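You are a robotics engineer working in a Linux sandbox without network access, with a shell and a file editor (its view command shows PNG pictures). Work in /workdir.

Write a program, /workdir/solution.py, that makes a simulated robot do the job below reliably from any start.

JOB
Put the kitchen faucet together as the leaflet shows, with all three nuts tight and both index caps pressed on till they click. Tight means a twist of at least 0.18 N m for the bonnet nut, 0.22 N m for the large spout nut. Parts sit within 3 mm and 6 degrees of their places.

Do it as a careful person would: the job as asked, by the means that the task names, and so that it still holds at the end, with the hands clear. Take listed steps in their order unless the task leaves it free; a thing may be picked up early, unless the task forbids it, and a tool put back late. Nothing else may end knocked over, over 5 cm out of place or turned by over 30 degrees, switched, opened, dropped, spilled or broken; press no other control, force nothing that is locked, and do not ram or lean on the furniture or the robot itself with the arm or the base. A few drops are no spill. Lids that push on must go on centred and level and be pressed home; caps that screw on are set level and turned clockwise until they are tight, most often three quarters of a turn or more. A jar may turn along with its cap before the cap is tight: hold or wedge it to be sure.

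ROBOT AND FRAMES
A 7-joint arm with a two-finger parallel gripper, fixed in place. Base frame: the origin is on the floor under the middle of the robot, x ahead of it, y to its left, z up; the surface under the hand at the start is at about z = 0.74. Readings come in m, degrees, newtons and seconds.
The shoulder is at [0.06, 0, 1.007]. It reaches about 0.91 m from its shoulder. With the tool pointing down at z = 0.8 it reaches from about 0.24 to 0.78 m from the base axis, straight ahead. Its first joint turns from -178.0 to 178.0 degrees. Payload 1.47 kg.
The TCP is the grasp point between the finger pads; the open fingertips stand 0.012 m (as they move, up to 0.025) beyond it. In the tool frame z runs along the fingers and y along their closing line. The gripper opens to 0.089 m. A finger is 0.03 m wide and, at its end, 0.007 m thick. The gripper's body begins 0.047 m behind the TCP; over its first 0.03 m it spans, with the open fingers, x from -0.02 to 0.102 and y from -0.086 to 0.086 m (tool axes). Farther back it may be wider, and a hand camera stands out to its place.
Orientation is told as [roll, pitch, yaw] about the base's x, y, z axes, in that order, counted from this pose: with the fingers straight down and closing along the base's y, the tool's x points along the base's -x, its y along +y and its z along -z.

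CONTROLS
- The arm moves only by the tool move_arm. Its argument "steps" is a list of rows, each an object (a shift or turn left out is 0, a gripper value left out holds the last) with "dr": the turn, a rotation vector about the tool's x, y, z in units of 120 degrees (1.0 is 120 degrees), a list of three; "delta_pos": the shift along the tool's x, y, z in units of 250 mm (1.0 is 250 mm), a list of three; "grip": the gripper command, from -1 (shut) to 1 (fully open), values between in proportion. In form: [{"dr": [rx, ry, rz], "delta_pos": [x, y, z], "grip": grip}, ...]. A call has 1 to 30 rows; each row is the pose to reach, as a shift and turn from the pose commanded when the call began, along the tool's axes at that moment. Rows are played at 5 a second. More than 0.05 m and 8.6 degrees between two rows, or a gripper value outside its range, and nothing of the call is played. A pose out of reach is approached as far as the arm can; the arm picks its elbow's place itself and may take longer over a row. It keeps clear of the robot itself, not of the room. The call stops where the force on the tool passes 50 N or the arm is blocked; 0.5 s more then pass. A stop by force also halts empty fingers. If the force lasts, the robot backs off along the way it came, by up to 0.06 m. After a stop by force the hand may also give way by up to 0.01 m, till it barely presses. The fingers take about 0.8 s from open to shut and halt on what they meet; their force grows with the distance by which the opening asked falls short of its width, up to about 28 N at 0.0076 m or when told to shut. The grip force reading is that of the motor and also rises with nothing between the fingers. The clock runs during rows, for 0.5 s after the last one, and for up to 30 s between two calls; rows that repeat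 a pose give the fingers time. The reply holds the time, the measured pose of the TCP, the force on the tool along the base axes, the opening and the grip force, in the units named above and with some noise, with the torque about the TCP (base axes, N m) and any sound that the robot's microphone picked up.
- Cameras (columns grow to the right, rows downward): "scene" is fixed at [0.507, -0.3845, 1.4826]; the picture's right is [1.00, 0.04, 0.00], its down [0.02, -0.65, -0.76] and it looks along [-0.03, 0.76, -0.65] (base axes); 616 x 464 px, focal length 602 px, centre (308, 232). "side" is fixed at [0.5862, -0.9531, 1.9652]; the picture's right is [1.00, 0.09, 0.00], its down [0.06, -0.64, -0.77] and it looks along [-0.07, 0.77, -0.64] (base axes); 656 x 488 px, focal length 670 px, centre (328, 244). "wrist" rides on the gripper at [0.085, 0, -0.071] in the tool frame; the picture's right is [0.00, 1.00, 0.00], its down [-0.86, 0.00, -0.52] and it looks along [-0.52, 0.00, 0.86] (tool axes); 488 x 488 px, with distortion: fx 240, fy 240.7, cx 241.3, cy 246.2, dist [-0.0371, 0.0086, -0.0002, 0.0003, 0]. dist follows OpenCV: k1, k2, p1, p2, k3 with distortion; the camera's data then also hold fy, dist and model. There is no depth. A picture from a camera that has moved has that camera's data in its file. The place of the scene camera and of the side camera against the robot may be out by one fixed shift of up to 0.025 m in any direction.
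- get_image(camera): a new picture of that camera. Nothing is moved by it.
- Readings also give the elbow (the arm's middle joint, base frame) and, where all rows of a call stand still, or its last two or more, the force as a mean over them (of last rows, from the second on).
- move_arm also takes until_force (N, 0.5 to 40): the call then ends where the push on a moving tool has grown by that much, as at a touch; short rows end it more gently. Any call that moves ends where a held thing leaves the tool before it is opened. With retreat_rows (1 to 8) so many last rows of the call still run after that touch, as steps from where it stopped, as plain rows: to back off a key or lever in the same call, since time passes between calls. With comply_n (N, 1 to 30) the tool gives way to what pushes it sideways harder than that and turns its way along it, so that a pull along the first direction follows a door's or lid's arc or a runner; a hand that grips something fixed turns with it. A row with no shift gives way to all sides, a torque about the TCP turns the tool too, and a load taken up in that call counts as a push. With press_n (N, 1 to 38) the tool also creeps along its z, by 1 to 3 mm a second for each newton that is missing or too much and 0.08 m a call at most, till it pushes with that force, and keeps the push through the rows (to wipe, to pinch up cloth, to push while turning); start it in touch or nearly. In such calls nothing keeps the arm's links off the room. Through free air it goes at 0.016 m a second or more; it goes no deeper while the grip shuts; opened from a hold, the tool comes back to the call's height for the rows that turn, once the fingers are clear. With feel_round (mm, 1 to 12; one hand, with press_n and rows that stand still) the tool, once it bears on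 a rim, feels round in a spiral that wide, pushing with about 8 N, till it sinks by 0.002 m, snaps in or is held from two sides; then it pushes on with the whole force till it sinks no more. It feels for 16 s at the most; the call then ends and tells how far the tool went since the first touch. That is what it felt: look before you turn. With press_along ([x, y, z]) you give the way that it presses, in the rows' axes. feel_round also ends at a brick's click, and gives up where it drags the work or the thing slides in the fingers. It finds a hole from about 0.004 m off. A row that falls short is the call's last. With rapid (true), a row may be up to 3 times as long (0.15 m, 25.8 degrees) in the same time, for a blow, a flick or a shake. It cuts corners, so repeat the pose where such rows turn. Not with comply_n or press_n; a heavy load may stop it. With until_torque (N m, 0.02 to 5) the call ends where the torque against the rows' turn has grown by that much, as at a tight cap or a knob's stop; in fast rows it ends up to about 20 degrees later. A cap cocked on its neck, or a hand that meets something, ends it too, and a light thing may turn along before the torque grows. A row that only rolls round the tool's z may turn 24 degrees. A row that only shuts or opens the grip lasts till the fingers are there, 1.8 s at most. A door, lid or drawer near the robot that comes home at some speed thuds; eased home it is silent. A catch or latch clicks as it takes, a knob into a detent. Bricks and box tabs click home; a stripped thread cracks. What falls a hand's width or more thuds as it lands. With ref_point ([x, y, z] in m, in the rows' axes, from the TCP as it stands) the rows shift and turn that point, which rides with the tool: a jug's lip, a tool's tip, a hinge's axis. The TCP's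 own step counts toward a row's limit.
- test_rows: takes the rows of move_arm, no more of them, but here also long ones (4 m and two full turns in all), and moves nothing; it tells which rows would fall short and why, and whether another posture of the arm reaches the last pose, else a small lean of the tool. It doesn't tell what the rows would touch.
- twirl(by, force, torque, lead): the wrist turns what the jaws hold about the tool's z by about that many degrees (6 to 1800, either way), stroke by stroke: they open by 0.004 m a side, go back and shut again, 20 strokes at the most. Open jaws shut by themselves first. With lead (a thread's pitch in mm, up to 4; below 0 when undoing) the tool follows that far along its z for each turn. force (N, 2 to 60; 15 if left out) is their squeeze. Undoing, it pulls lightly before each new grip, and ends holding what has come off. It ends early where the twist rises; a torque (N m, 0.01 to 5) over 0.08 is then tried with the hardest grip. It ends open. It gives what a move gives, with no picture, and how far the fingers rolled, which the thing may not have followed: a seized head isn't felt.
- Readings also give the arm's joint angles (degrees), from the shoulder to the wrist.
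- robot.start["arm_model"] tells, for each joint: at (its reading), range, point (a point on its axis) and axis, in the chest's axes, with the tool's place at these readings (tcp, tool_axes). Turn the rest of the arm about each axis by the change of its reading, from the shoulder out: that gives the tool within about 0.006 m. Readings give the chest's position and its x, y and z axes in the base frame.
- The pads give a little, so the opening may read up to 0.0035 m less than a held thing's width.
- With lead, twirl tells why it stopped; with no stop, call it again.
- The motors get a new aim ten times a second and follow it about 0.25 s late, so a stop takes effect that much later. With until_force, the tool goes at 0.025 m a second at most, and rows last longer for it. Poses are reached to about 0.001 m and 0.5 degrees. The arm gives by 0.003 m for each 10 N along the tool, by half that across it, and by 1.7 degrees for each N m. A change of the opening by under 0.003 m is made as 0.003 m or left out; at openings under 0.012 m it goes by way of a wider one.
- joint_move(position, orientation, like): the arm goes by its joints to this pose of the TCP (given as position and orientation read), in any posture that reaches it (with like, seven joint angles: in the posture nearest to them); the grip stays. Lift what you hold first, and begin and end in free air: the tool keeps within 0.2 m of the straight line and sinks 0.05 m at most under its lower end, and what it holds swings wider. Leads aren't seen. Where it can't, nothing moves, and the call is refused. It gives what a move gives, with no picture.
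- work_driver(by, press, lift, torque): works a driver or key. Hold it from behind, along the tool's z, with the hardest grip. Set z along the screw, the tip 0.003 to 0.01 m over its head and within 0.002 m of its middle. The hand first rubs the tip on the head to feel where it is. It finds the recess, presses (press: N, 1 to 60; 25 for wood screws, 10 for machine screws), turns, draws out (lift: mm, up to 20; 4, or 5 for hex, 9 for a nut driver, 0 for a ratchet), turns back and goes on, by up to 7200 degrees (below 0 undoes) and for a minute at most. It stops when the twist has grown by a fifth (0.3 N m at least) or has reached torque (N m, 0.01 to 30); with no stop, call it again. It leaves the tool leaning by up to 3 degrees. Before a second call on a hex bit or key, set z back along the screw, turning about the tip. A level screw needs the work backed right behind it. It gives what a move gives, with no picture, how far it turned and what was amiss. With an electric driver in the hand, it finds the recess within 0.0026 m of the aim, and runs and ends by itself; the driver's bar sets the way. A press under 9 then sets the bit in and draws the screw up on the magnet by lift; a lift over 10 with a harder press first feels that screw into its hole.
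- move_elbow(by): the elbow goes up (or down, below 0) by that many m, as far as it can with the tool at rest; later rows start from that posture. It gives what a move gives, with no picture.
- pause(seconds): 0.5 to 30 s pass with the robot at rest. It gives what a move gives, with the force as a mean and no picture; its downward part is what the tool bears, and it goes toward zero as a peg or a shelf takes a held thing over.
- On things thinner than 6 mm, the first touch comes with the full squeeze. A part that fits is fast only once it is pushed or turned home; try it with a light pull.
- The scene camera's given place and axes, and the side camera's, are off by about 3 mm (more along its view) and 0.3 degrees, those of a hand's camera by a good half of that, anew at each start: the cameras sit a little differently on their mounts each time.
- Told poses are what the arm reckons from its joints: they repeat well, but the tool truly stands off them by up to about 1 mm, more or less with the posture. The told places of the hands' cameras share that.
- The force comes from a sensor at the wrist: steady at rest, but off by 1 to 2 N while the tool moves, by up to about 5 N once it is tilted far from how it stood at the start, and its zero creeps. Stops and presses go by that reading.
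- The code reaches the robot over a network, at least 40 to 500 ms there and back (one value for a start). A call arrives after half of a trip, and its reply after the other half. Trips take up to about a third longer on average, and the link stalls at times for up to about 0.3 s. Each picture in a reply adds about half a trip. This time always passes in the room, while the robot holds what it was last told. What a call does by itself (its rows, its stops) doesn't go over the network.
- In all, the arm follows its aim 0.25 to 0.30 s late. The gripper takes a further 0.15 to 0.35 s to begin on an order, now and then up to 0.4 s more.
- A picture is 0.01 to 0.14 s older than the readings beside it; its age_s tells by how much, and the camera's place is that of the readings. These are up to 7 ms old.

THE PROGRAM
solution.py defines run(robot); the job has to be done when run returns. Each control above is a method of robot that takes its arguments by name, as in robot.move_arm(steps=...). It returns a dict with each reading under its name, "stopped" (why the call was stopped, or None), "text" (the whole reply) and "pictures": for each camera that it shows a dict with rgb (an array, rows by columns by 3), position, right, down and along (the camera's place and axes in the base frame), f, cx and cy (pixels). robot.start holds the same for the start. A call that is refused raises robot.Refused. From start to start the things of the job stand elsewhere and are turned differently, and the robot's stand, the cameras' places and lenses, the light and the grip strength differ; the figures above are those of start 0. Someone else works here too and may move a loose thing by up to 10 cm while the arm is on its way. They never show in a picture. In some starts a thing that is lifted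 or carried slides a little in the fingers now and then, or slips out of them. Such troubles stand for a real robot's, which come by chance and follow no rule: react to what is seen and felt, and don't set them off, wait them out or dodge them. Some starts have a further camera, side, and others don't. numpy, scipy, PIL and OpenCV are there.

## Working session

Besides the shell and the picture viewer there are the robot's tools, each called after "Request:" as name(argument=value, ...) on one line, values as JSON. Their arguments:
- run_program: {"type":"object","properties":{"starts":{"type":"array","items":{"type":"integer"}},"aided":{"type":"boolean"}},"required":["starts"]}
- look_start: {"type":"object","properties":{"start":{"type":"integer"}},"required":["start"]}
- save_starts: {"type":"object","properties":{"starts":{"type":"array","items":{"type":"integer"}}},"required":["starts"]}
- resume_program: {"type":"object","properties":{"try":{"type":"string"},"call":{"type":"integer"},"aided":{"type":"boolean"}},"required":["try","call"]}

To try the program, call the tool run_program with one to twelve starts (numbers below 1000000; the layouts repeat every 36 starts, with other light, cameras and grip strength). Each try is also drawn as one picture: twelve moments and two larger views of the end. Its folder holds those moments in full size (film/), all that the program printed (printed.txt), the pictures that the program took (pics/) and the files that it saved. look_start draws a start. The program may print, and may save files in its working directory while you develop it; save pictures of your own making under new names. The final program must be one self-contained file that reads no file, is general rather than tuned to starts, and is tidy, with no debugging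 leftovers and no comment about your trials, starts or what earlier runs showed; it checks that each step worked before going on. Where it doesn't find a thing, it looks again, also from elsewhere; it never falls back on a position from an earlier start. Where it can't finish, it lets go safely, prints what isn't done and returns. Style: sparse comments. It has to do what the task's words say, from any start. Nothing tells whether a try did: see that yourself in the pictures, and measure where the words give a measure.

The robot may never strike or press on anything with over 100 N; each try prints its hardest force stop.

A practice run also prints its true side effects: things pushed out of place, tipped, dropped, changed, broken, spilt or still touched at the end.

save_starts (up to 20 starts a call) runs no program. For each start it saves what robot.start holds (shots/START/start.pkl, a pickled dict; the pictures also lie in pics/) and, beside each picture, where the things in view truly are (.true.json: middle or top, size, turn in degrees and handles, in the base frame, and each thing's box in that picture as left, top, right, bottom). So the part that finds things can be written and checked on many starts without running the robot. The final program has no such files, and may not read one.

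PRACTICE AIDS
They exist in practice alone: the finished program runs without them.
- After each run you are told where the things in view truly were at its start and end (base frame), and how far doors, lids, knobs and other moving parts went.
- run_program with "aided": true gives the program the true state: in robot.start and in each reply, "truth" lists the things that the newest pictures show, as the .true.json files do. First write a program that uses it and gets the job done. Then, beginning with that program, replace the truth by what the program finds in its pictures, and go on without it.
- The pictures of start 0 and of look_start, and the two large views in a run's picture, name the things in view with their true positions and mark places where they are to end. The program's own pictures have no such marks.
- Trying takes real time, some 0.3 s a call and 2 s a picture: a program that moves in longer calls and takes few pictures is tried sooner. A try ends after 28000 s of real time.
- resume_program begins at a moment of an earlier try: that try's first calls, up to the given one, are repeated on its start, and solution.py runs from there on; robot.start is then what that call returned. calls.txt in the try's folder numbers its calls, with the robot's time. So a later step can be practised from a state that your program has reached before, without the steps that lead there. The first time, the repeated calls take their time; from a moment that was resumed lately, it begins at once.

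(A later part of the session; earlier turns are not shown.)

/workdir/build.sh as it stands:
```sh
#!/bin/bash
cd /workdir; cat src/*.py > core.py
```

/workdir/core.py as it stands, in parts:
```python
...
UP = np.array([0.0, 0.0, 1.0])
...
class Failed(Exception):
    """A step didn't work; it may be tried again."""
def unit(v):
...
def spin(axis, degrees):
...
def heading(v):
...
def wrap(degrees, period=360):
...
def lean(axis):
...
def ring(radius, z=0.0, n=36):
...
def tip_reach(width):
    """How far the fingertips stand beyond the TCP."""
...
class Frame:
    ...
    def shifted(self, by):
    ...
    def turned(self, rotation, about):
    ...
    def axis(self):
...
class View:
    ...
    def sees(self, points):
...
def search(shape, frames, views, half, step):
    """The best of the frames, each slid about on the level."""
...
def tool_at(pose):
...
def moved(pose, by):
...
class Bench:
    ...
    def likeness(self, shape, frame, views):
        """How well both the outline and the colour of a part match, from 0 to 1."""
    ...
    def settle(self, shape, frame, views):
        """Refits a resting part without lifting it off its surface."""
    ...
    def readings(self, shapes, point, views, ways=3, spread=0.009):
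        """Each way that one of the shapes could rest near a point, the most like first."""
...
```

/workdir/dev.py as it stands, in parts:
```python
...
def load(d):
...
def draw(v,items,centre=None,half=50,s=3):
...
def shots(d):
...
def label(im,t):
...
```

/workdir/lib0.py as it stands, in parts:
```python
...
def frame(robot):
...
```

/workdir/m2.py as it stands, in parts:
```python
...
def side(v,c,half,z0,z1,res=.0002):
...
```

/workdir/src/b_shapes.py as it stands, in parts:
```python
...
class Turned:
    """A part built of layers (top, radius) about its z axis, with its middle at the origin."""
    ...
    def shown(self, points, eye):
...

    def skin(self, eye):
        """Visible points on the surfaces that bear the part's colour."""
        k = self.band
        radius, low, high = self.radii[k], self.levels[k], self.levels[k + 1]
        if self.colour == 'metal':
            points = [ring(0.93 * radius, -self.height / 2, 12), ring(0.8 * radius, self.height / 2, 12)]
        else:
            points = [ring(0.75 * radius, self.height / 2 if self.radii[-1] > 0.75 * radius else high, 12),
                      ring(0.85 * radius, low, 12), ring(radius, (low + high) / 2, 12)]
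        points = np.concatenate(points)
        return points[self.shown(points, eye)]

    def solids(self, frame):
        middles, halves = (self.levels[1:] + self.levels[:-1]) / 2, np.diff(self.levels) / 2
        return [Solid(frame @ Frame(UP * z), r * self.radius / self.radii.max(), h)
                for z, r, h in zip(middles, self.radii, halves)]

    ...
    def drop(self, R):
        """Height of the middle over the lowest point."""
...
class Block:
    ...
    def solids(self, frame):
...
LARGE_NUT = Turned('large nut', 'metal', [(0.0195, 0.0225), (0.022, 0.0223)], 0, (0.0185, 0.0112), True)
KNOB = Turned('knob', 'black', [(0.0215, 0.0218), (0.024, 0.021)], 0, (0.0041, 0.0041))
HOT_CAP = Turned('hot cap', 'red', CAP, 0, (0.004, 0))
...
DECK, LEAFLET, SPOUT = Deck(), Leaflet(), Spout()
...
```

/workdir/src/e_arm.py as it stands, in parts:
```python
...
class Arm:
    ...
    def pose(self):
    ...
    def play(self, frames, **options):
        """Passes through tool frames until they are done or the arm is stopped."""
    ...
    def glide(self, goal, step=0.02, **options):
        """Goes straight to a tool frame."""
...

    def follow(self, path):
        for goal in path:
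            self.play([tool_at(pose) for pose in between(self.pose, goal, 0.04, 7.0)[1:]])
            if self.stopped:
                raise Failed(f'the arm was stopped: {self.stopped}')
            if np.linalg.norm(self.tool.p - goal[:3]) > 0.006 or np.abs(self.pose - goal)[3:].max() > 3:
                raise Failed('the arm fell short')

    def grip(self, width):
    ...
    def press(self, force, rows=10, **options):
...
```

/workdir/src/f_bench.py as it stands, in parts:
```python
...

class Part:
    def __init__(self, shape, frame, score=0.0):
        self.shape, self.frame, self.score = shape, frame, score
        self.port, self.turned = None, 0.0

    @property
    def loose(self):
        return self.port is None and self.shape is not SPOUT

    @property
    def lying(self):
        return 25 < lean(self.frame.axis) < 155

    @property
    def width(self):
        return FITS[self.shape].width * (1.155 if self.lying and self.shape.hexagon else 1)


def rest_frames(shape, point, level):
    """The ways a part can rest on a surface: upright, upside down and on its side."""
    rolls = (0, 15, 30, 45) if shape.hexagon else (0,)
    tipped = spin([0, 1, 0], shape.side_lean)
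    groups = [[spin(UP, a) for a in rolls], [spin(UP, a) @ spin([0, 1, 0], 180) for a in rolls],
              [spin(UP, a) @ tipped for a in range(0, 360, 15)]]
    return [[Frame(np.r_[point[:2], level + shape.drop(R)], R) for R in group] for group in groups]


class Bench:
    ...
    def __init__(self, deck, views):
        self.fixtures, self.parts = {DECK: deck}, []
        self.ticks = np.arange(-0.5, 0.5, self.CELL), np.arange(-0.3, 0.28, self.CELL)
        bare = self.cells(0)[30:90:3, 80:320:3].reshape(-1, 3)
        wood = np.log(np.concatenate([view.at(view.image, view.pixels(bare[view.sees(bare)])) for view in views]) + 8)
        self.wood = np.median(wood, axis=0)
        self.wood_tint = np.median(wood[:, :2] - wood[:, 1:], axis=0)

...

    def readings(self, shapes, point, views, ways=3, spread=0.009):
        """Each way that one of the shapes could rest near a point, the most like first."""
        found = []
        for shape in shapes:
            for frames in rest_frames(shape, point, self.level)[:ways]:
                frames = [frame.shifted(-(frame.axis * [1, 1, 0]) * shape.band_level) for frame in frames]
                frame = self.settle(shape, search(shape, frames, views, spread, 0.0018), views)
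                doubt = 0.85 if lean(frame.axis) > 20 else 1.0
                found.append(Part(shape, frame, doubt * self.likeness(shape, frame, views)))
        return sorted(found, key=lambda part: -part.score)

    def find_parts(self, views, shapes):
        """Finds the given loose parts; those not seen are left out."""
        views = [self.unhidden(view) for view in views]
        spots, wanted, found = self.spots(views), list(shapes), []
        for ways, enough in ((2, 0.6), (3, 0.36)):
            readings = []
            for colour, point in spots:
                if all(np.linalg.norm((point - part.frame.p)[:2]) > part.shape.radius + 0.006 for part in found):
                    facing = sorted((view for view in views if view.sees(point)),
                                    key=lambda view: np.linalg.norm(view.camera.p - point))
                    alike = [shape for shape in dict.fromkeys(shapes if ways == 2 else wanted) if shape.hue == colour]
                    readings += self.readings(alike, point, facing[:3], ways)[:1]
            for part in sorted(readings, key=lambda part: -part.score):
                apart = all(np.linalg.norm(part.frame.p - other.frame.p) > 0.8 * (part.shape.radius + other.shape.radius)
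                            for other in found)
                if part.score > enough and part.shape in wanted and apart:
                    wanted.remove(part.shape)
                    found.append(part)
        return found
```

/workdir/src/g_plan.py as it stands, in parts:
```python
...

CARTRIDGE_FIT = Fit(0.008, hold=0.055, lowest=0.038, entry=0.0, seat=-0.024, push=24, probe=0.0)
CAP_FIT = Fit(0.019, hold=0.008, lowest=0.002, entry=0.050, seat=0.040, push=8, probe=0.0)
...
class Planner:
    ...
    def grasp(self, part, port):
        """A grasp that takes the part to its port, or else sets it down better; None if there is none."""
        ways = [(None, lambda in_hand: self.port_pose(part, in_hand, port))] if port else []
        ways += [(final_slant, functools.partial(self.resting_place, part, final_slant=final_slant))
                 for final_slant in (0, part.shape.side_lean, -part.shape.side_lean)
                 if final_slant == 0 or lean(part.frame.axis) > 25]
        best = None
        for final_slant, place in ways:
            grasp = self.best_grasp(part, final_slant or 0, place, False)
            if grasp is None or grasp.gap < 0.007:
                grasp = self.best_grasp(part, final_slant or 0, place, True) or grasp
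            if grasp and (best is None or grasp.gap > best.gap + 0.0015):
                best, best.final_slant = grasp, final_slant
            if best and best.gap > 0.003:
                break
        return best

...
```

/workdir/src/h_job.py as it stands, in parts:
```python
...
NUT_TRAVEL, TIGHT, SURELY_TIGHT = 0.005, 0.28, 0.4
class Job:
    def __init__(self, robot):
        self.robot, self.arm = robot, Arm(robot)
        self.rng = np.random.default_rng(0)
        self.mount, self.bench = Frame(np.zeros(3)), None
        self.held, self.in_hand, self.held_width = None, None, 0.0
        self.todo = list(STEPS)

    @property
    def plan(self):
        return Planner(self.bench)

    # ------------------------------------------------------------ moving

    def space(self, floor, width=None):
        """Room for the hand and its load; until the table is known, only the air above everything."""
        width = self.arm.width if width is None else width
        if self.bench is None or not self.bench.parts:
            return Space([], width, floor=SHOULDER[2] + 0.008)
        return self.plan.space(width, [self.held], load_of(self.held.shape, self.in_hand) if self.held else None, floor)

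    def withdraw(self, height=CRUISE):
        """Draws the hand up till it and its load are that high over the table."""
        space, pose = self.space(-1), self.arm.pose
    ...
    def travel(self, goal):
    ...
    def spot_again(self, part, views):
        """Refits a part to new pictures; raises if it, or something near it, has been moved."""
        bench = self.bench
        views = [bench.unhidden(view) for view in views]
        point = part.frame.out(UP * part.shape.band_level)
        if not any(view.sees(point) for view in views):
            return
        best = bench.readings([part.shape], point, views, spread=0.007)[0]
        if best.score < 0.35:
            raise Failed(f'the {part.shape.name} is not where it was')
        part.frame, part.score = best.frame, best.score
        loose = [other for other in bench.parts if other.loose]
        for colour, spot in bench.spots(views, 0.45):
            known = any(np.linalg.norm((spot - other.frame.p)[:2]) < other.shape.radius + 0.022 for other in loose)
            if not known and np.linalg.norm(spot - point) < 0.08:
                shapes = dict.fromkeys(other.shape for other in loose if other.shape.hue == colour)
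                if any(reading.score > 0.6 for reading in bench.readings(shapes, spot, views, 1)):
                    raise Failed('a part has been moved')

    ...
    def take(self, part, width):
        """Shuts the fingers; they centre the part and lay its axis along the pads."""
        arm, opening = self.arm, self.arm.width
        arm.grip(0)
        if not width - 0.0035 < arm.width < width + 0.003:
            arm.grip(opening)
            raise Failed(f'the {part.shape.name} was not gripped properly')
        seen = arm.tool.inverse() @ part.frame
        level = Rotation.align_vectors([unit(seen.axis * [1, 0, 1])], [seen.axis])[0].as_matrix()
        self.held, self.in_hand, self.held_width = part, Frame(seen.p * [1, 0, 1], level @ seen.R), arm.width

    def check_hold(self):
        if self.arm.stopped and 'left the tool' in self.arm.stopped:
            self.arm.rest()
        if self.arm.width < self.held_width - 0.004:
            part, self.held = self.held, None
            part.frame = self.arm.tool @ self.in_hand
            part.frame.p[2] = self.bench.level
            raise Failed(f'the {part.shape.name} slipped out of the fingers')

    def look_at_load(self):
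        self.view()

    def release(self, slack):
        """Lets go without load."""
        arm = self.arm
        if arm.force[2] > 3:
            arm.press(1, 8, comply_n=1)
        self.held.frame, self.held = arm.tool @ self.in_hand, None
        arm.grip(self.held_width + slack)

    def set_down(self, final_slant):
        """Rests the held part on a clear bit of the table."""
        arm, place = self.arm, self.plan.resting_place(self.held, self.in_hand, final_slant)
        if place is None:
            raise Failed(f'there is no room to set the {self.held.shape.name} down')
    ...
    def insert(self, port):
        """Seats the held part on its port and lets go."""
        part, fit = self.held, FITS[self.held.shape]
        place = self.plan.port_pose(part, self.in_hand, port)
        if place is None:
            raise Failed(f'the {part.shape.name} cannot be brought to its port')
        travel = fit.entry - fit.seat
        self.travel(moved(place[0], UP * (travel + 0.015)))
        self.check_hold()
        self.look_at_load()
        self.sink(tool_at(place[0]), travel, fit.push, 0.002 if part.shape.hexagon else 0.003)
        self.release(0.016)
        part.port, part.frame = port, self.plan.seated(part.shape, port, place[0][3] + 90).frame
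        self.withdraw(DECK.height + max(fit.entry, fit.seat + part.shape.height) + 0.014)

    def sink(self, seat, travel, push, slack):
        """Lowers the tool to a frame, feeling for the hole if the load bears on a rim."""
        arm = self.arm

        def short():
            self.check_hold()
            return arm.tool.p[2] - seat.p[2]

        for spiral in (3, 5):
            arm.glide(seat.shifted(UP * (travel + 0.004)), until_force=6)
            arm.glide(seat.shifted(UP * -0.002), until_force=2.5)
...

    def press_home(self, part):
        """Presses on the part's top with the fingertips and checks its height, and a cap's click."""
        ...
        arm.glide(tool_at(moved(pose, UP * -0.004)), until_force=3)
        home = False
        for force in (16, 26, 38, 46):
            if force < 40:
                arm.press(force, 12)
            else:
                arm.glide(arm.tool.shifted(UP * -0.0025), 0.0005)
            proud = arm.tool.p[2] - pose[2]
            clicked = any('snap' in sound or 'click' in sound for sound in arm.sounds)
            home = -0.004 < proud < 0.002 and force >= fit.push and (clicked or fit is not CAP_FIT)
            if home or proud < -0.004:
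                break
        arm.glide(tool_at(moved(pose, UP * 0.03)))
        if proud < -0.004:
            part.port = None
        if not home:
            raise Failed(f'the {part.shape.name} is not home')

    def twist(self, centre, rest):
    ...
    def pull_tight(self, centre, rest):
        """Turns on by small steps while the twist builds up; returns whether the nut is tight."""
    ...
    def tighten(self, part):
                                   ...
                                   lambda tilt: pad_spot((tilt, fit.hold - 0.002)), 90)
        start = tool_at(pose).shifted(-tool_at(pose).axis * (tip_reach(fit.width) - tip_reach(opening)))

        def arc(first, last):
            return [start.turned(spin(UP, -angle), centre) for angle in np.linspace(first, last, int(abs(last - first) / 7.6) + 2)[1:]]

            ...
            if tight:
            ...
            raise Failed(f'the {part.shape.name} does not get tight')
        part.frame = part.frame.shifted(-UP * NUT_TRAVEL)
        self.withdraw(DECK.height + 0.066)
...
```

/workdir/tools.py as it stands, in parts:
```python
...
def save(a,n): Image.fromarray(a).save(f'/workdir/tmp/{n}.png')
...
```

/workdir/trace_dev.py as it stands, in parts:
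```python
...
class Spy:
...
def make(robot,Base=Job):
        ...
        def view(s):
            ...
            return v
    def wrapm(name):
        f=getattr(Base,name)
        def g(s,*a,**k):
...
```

View /workdir/tmp/a.png

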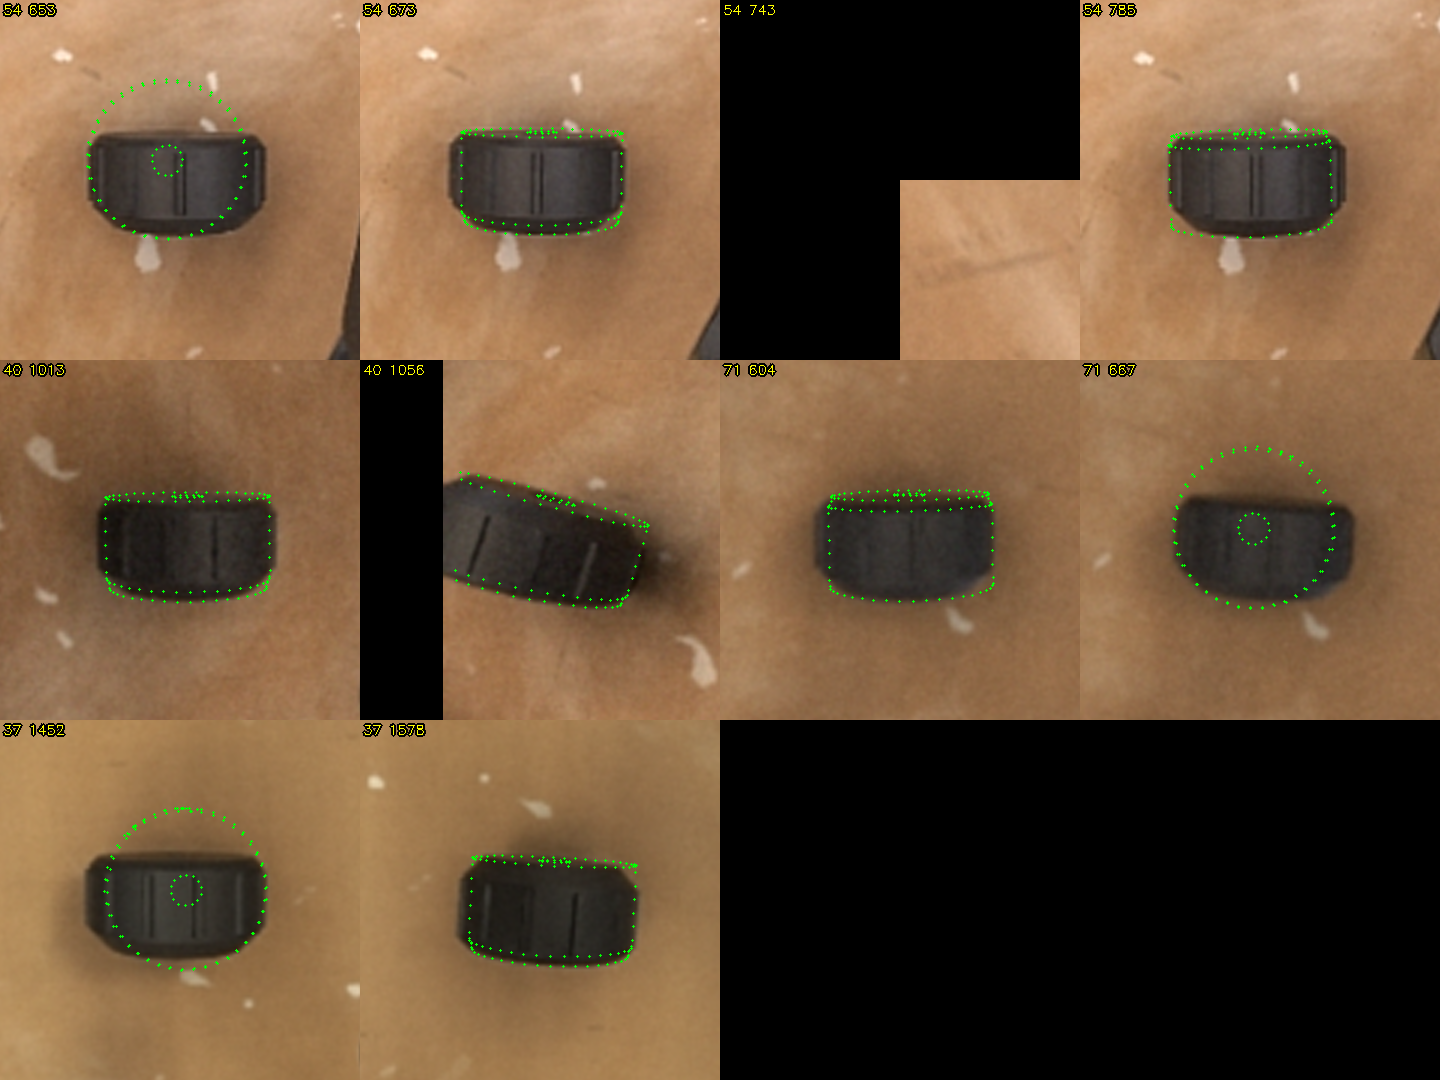

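```bash
cd /workdir && cat > t14.py <<'E'
from dev import *
import core
data=[]
for d in sorted(glob.glob('runs/018*')):
    V=shots(d); B=None; k={0:0,90:0}
    for v in V[::-1]:
        if 'spot_again' not in v.tag and not v.tag.endswith('pick') : continue
        for t in v.c['truth']:
            if 'knob' in t['name'] and np.linalg.norm((t['centre']-v.tool.p)[:2])<.05 and t['centre'][2]<.77 and v.sees(np.array(t['centre'])) and k[t['tilt']//45*45 and 90]<3:
                k[t['tilt']//45*45 and 90]+=1
                B=B or Bench(Frame(*v.c['deck']),V[:8]); v.c=None; data.append((B,v,t,d[-2:]+':%d'%v.n)); break
pickle.dump(data,open('tmp/knob.pkl','wb')); print(len(data),[(x[3],x[2]['tilt']) for x in data])
E
python t14.py
cat > t15.py <<'E'
from dev import *
data=pickle.load(open('tmp/knob.pkl','rb'))
ims=[]
for B,v,t,n in data:
    if t['tilt']==0: ims.append(label(draw(v,[],np.array(t['centre']),45,4),n))
save(tile(ims[:12],4),'a')
E
python t15.py
```

```text
35 [('37:1656', 90), ('37:1634', 90), ('37:1578', 90), ('37:1516', 0), ('37:1476', 0), ('37:1474', 0), ('40:1167', 90), ('40:1149', 0), ('40:1147', 0), ('40:1101', 90), ('40:1079', 90), ('40:994', 0), ('41:1479', 90), ('41:1457', 90), ('41:1435', 90), ('41:1302', 0), ('41:1299', 0), ('41:1296', 0), ('44:1090', 0), ('44:1088', 0), ('44:1086', 0), ('47:1271', 0), ('47:1244', 0), ('54:895', 90), ('54:873', 90), ('54:851', 90), ('54:717', 0), ('54:636', 0), ('54:634', 0), ('71:762', 90), ('71:723', 90), ('71:667', 90), ('71:624', 0), ('71:588', 0), ('71:586', 0)]
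```

View /workdir/tmp/a.png

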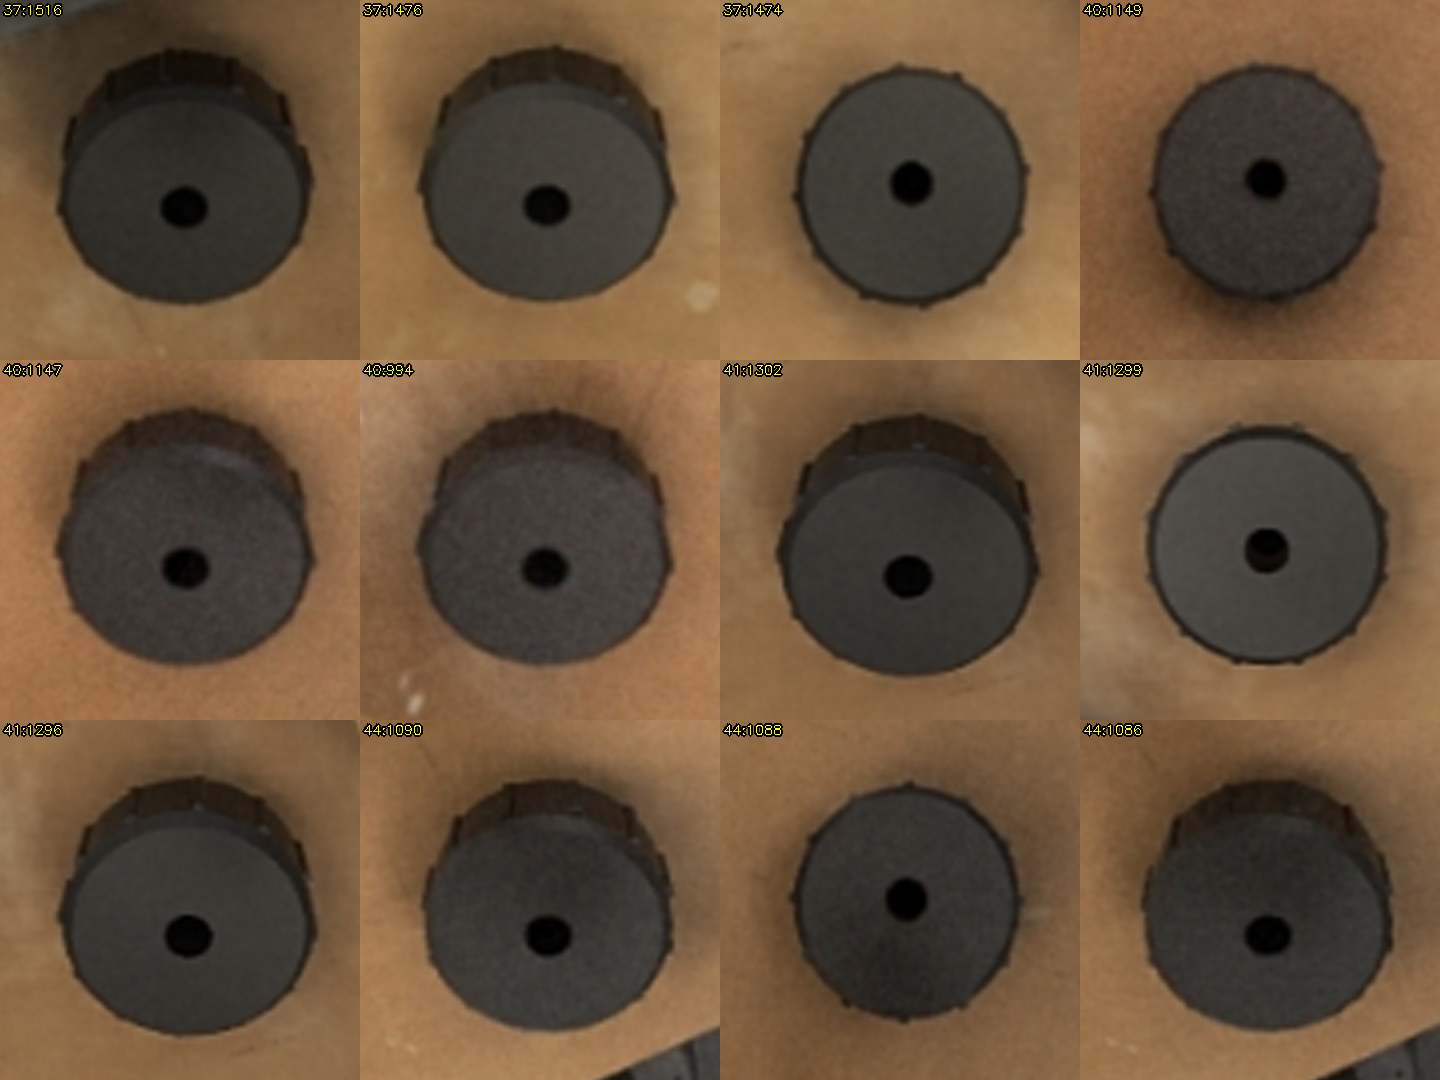

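```bash
cd /workdir && python - <<'E'
import re
p='src/b_shapes.py'; s=open(p).read()
old=s[s.index('    def skin(self, eye):'):s.index('    def solids(self, frame):\n        middles')]
new='''    def skin(self, eye):
        """Points that face the eye on the surfaces that bear the part's colour; bright metal mirrors the table aslant."""
        radius, (low, high) = self.radii[self.band], self.levels[self.band:self.band + 2]
        top = self.height / 2 if self.radii[-1] > 0.75 * radius else high
        points = np.r_[ring(0.75 * radius, top, 12), ring(0.9 * radius, low, 12), ring(radius, (low + high) / 2, 12)]
        normals = np.r_[ring(0, 1, 12), ring(0, -1, 12), ring(0.4 if self.colour == 'metal' else 1, 0, 12)]
        points = points[(unit(eye - points) * normals).sum(1) > 0.3]
        return points[self.shown(points, eye)]

'''
s=s.replace(old,new); open(p,'w').write(s)
E
./build.sh; cat > t15.py <<'E'
from dev import *
data=pickle.load(open('tmp/knob.pkl','rb'))
def test(K):
    up=[];ly=[]
    for B,v,t,n in data:
        R=B.readings([K],np.array(t['centre']),[v]); S={round(lean(r.frame.axis)):r for r in R}
        if t['tilt']==0: up.append((S[0].score,S[180].score/.85,S[90].score/.85,np.linalg.norm((S[0].frame.p-t['centre'])[:2])*1e3))
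        else:
            f=S[90].frame; g=B.settle(K,f@Frame([0,0,0],spin([1,0,0],180)),[v])
            ly.append((S[90].score/.85,B.likeness(K,g,[v]),S[0].score,np.linalg.norm((f.p-t['centre'])[:2])*1e3,wrap(heading(f.axis)-t['yaw'])))
    up=np.array(up);ly=np.array(ly)
    print('up',up.mean(0).round(2),'min',up[:,0].min().round(2),'flips',(up[:,1]>up[:,0]).sum(),len(up),'| ly',ly.mean(0).round(2)[:4],'min',ly[:,0].min().round(2),ly[:,4].round())
for L,b in (([(0.0215, 0.0218), (0.024, 0.021)],0),([(0.021, 0.0222), (0.024, 0.0203)],0),([(0.001,.0214),(0.021, 0.0225), (0.024, 0.0200)],1),([(0.020, 0.0225), (0.024, 0.0195)],0),([(0.0205, 0.0228), (0.024, 0.0200)],0)):
    print(L); test(Turned('knob','black',L,b,(0.0041,0.0041)))
E
python t15.py
```

```text
[(0.0215, 0.0218), (0.024, 0.021)]Traceback (most recent call last):
  File "/workdir/t15.py", line 14, in <module>
    print(L); test(Turned('knob','black',L,b,(0.0041,0.0041)))
              ~~~~^^^^^^^^^^^^^^^^^^^^^^^^^^^^^^^^^^^^^^^^^^^^
  File "/workdir/t15.py", line 6, in test
    R=B.readings([K],np.array(t['centre']),[v]); S={round(lean(r.frame.axis)):r for r in R}
  File "/workdir/core.py", line 842, in readings
    for frames in rest_frames(shape, point, self.level)[:ways]:
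                                            ^^^^^^^^^^
  File "/workdir/core.py", line 723, in level
    return self.deck.p[2] - DECK.height
           ^^^^^^^^^
  File "/workdir/core.py", line 719, in deck
    return self.fixtures[DECK]
           ~~~~~~~~~~~~~^^^^^^
KeyError: <core.Deck object at 0x7fb9cd482e40>
```

```bash
cd /workdir && sed -i 's/^def test(K):/for B,*_ in data: B.fixtures={DECK:list(B.fixtures.values())[0]}\ndef test(K):/' t15.py && python t15.py
```

```text
[(0.0215, 0.0218), (0.024, 0.021)]
up [0.57 0.65 0.39 1.34] min 0.45 flips 20 20 | ly [0.56 0.55 0.23 2.37] min 0.37 [ 91. -89. -88.  90.  89. -88. -88. -88.  91. -90. -90.  91. -90. -89.  91.]
[(0.021, 0.0222), (0.024, 0.0203)]
up [0.54 0.7  0.39 1.62] min 0.43 flips 20 20 | ly [0.56 0.55 0.23 1.89] min 0.35 [ 91.  91. -88.  90.  91. -88.  91. -88.  90. -90. -90. -89.  92. -89.  91.]
[(0.001, 0.0214), (0.021, 0.0225), (0.024, 0.02)]
up [0.56 0.3  0.34 1.43] min 0.47 flips 9 20 | ly [0.6  0.54 0.22 1.89] min 0.3 [-89.  91.  91. -88. -90.  93.  91.  90. -89.  90.  90.  90.  90.  90.  91.]
[(0.02, 0.0225), (0.024, 0.0195)]
up [0.49 0.75 0.37 1.58] min 0.42 flips 20 20 | ly [0.6  0.51 0.22 1.75] min 0.37 [ 91.  91.  91.  92. -90. -88.  91.  91.  91. -90. -90. -90. -89. -89.  91.]
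[(0.0205, 0.0228), (0.024, 0.02)]
up [0.59 0.76 0.34 1.48] min 0.48 flips 20 20 | ly [0.58 0.54 0.21 1.67] min 0.39 [ 91.  90.  91.  92. -90. -87.  91.  91.  90. -90. -90. -89.  92. -89.  91.]
```

```bash
cd /workdir && python - <<'E'
p='src/e_arm.py'; s=open(p).read()
s=s.replace('''    def follow(self, path):''','''    def turn(self, centre, degrees, **options):
        """Turns clockwise about an upright axis."""
        angles = np.linspace(0, degrees, int(abs(degrees) / 7.6) + 2)[1:]
        self.play([self.tool.turned(spin(UP, -angle), centre) for angle in angles], **options)

    def follow(self, path):''')
open(p,'w').write(s)

p='src/b_shapes.py'; s=open(p).read()
s=s.replace("KNOB = Turned('knob', 'black', [(0.0215, 0.0218), (0.024, 0.021)], 0, (0.0041, 0.0041))","KNOB = Turned('knob', 'black', [(0.021, 0.0225), (0.024, 0.0203)], 0, (0.0041, 0.0041))")
open(p,'w').write(s)

p='src/f_bench.py'; s=open(p).read()
s=s.replace('''class Part:
''','''UPRIGHT, LYING, INVERTED = WAYS = range(3)


class Part:
''')
s=s.replace('''    @property
    def lying(self):
        return 25 < lean(self.frame.axis) < 155
''','''    @property
    def way(self):
        return int(np.searchsorted([35, 145], lean(self.frame.axis)))

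    @property
    def lying(self):
        return self.way == LYING
''')
s=s.replace('''def rest_frames(shape, point, level):
    """The ways a part can rest on a surface: upright, upside down and on its side."""
    rolls = (0, 15, 30, 45) if shape.hexagon else (0,)
    tipped = spin([0, 1, 0], shape.side_lean)
    groups = [[spin(UP, a) for a in rolls], [spin(UP, a) @ spin([0, 1, 0], 180) for a in rolls],
              [spin(UP, a) @ tipped for a in range(0, 360, 15)]]
    return [[Frame(np.r_[point[:2], level + shape.drop(R)], R) for R in group] for group in groups]
''','''def rest_frames(shape, way, point, level):
    """The frames in which a part can rest that way on a surface, with its coloured band over the point."""
    tipped = spin([0, 1, 0], (0, shape.side_lean, 180)[way])
    turns = spin(UP, np.arange(0, 360 if way == LYING else 60 if shape.hexagon else 1, 15)) @ tipped
    return [Frame(np.r_[point[:2] - R[:2, 2] * shape.band_level, level + shape.drop(R)], R) for R in turns]
''')
s=s.replace("self.fixtures, self.parts = {DECK: deck}, []","self.fixtures, self.parts, self.fallen = {DECK: deck}, [], set()")
old=s[s.index('    def readings('):s.index('    def find_parts(')]
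s=s.replace(old,'''    def readings(self, shapes, point, views, ways=WAYS, likely=UPRIGHT, spread=0.009):
        """Each way that one of the shapes could rest near a point, the most like first."""
        found = []
        for shape, way in itertools.product(shapes, ways):
            if way != INVERTED or shape in self.fallen:
                frame = search(shape, rest_frames(shape, way, point, self.level), views, spread, 0.0018)
                frame = self.settle(shape, frame, views)
                found.append(Part(shape, frame, self.likeness(shape, frame, views) * (1 if way == likely else 0.85)))
        return sorted(found, key=lambda part: -part.score)

''')
s=s.replace("for ways, enough in ((2, 0.6), (3, 0.36)):","for ways, enough in (((UPRIGHT, INVERTED), 0.6), (WAYS, 0.36)):")
s=s.replace("dict.fromkeys(shapes if ways == 2 else wanted)","dict.fromkeys(wanted if LYING in ways else shapes)")
open(p,'w').write(s)

p='src/g_plan.py'; s=open(p).read()
s=s.replace("seat=-0.024, push=24","seat=-0.024, push=26")
s=s.replace("if final_slant == 0 or lean(part.frame.axis) > 25]","if final_slant == 0 or part.way != UPRIGHT]")
open(p,'w').write(s)

p='src/h_job.py'; s=open(p).read()
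s=s.replace("best = bench.readings([part.shape], point, views, spread=0.007)[0]","best = bench.readings([part.shape], point, views, likely=part.way, spread=0.007)[0]")
s=s.replace("bench.readings(shapes, spot, views, 1))","bench.readings(shapes, spot, views, [UPRIGHT]))")
s=s.replace('''        if not width - 0.0035 < arm.width < width + 0.003:
            arm.grip(opening)''','''        least, most = width - 0.0035, width + 0.003
        if part.shape is not SPOUT and part.shape.hexagon:
            least, most = 2 * part.shape.radii[0] - 0.0035, 2 * part.shape.radius + 0.002
        if not least < arm.width < most:
            arm.grip(opening)''')
s=s.replace("self.held, self.in_hand, self.held_width = part, Frame(seen.p * [1, 0, 1], level @ seen.R), arm.width","self.held, self.in_hand, self.least_width = part, Frame(seen.p * [1, 0, 1], level @ seen.R), least - 0.001")
s=s.replace("self.held, self.in_hand, self.held_width = None, None, 0.0","self.held, self.in_hand, self.least_width = None, None, 0.0")
s=s.replace('''        if self.arm.width < self.held_width - 0.004:
            part, self.held = self.held, None
''','''        if self.arm.width < self.least_width:
            part, self.held = self.held, None
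            self.bench.fallen.add(part.shape)
''')
s=s.replace('''    def look_at_load(self):
        self.view()

''','')
s=s.replace("        self.look_at_load()\n        self.sink(tool_at(place[0]), travel, fit.push, 0.002 if part.shape.hexagon else 0.003)","        self.sink(tool_at(place[0]), travel, fit.push)")
s=s.replace("                self.look_at_load()\n                self.sink(seat, SPOUT.foot, 12, 0.003)","                self.sink(seat, SPOUT.foot, 12)")
s=s.replace("arm.grip(self.held_width + slack)","arm.grip(arm.width + slack)")
old=s[s.index('    def sink('):s.index('    def press_home(')]
s=s.replace(old,'''    def sink(self, seat, travel, push):
        """Lowers the tool to a frame, feeling for the hole if the load bears on a rim."""
        arm = self.arm

        def short():
            self.check_hold()
            return arm.tool.p[2] - seat.p[2]

        for spiral in (3, 5):
            arm.glide(seat.shifted(UP * (travel + 0.004)), until_force=6)
            arm.glide(seat.shifted(UP * -0.002), until_force=2.5)
            before, caught = np.inf, False
            while 0.002 < short() < before - 0.0015:
                before = short()
                arm.press(push, feel_round=spiral)
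                caught = bool(arm.stopped)
                if short() > 0.002 and (caught or short() < travel - 0.002):
                    arm.press(push, 20, comply_n=1.5)
            # A load that has slid down in the fingers bottoms out early.
            if short() < (min(0.01, 0.7 * travel) if caught else 0.003):
                return
            arm.glide(arm.tool.shifted(UP * (travel + 0.012 - short())), 0.005, comply_n=1.5)
        raise Failed(f'the {self.held.shape.name} did not go into its place')

''')
s=s.replace('''        home = False
        for force in (16, 26, 38, 46):
            if force < 40:
                arm.press(force, 12)
            else:
                arm.glide(arm.tool.shifted(UP * -0.0025), 0.0005)
            proud = arm.tool.p[2] - pose[2]
            clicked = any('snap' in sound or 'click' in sound for sound in arm.sounds)
            home = -0.004 < proud < 0.002 and force >= fit.push and (clicked or fit is not CAP_FIT)
            if home or proud < -0.004:
                break
        arm.glide(tool_at(moved(pose, UP * 0.03)))
        if proud < -0.004:
            part.port = None
        if not home:
            raise Failed(f'the {part.shape.name} is not home')
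''','''        for force in (16, 26, 38, 46):
            if force < 40:
                arm.press(force, 14, comply_n=2)
            else:
                arm.glide(arm.tool.shifted(UP * -0.0025), 0.0005)
            proud = arm.tool.p[2] - pose[2]
            caught = fit is not CAP_FIT or any('snap' in sound or 'click' in sound for sound in arm.sounds)
            if proud < -0.004 or proud < 0.001 and force >= fit.push and caught:
                break
        arm.glide(tool_at(moved(pose, UP * 0.035)))
        if proud < -0.004:
            part.port = None
        if not (-0.004 < proud < 0.002 and caught):
            raise Failed(f'the {part.shape.name} is not home')
''')
old=s[s.index('        def arc(first, last):'):s.index("        part.frame = part.frame.shifted(-UP * NUT_TRAVEL)")]
s=s.replace(old,'''        arm.grip(opening)
        self.travel(moved(pose, UP * 0.06))
        arm.glide(start, until_force=6)
        if arm.stopped:
            raise Failed(f'the fingers met the {part.shape.name}')
        arm.glide(start)
        arm.rest()
        rest, begin = (arm.force, arm.torque[2]), 0.0
        for _ in range(36):
            arm.grip(0)
            if not fit.width - 0.004 < arm.width < 2 * part.shape.radius + 0.002:
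                arm.grip(opening)
                part.port = None
                raise Failed(f'the {part.shape.name} is not on its port')
            on_flats = arm.width < fit.width + 0.0025
            if on_flats:
                arm.turn(centre, 60 - begin, until_torque=0.15)
            tight = on_flats and bool(arm.stopped) and self.pull_tight(centre, rest)
            reached = np.degrees(Rotation.from_matrix(start.R @ arm.tool.R.T).as_rotvec()[2])
            part.turned += reached - begin
            part.frame = part.frame.turned(spin(UP, begin - reached), centre)
            arm.grip(opening)
            if tight:
                break
            begin = (reached + 20 * (not on_flats) + 4) % 60 - 4
            arm.turn(centre, begin - reached)
            arm.glide(start.turned(spin(UP, -begin), centre))
        else:
            raise Failed(f'the {part.shape.name} does not get tight')
''')
s=s.replace('''        start = tool_at(pose).shifted(-tool_at(pose).axis * (tip_reach(fit.width) - tip_reach(opening)))

        arm.grip''','''        start = tool_at(pose).shifted(-tool_at(pose).axis * (tip_reach(fit.width) - tip_reach(opening)))
        arm.grip''')
open(p,'w').write(s)

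p='trace_dev.py'; s=open(p).read()
s=s.replace('''    def wrapm(name):''','''        def sink(s,*a):
            stack.append('look_at_load'); s.view(); stack.pop(); return Base.sink(s,*a)
    def wrapm(name):''').replace("f=getattr(Base,name)","f=getattr(J,name)")
open(p,'w').write(s)
E
./build.sh; sed -n '/def tighten/,/jammed/p' src/h_job.py; python -c "import core"; cat solution.py
```

```text
    def tighten(self, part):
        """Screws a nut down in strokes of one flat, until it bears the twist."""
        arm, fit, centre = self.arm, FITS[part.shape], self.bench.port(part.port)
        opening = fit.width + 0.02
        pose = self.plan.over_port(part.port, fit.seat - NUT_TRAVEL + fit.hold + 0.002, opening, part.frame.yaw + np.arange(30, 390, 60),
                                   lambda tilt: pad_spot((tilt, fit.hold - 0.002)), 90)
        start = tool_at(pose).shifted(-tool_at(pose).axis * (tip_reach(fit.width) - tip_reach(opening)))
        arm.grip(opening)
        self.travel(moved(pose, UP * 0.06))
        arm.glide(start, until_force=6)
        if arm.stopped:
            raise Failed(f'the fingers met the {part.shape.name}')
        arm.glide(start)
        arm.rest()
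        rest, begin = (arm.force, arm.torque[2]), 0.0
        for _ in range(36):
            arm.grip(0)
            if not fit.width - 0.004 < arm.width < 2 * part.shape.radius + 0.002:
                arm.grip(opening)
                part.port = None
                raise Failed(f'the {part.shape.name} is not on its port')
            on_flats = arm.width < fit.width + 0.0025
            if on_flats:
                arm.turn(centre, 60 - begin, until_torque=0.15)
            tight = on_flats and bool(arm.stopped) and self.pull_tight(centre, rest)
            reached = np.degrees(Rotation.from_matrix(start.R @ arm.tool.R.T).as_rotvec()[2])
            part.turned += reached - begin
            part.frame = part.frame.turned(spin(UP, begin - reached), centre)
            arm.grip(opening)
            if tight:
                break
            begin = (reached + 20 * (not on_flats) + 4) % 60 - 4
            arm.turn(centre, begin - reached)
            arm.glide(start.turned(spin(UP, -begin), centre))
        else:
            raise Failed(f'the {part.shape.name} does not get tight')
        part.frame = part.frame.shifted(-UP * NUT_TRAVEL)
        self.withdraw(DECK.height + 0.066)
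        if part.turned < 360:
            raise Failed(f'the {part.shape.name} jammed')
import sys; sys.path.insert(0,'/workdir')
import trace_dev
def run(robot): trace_dev.go(robot)
```

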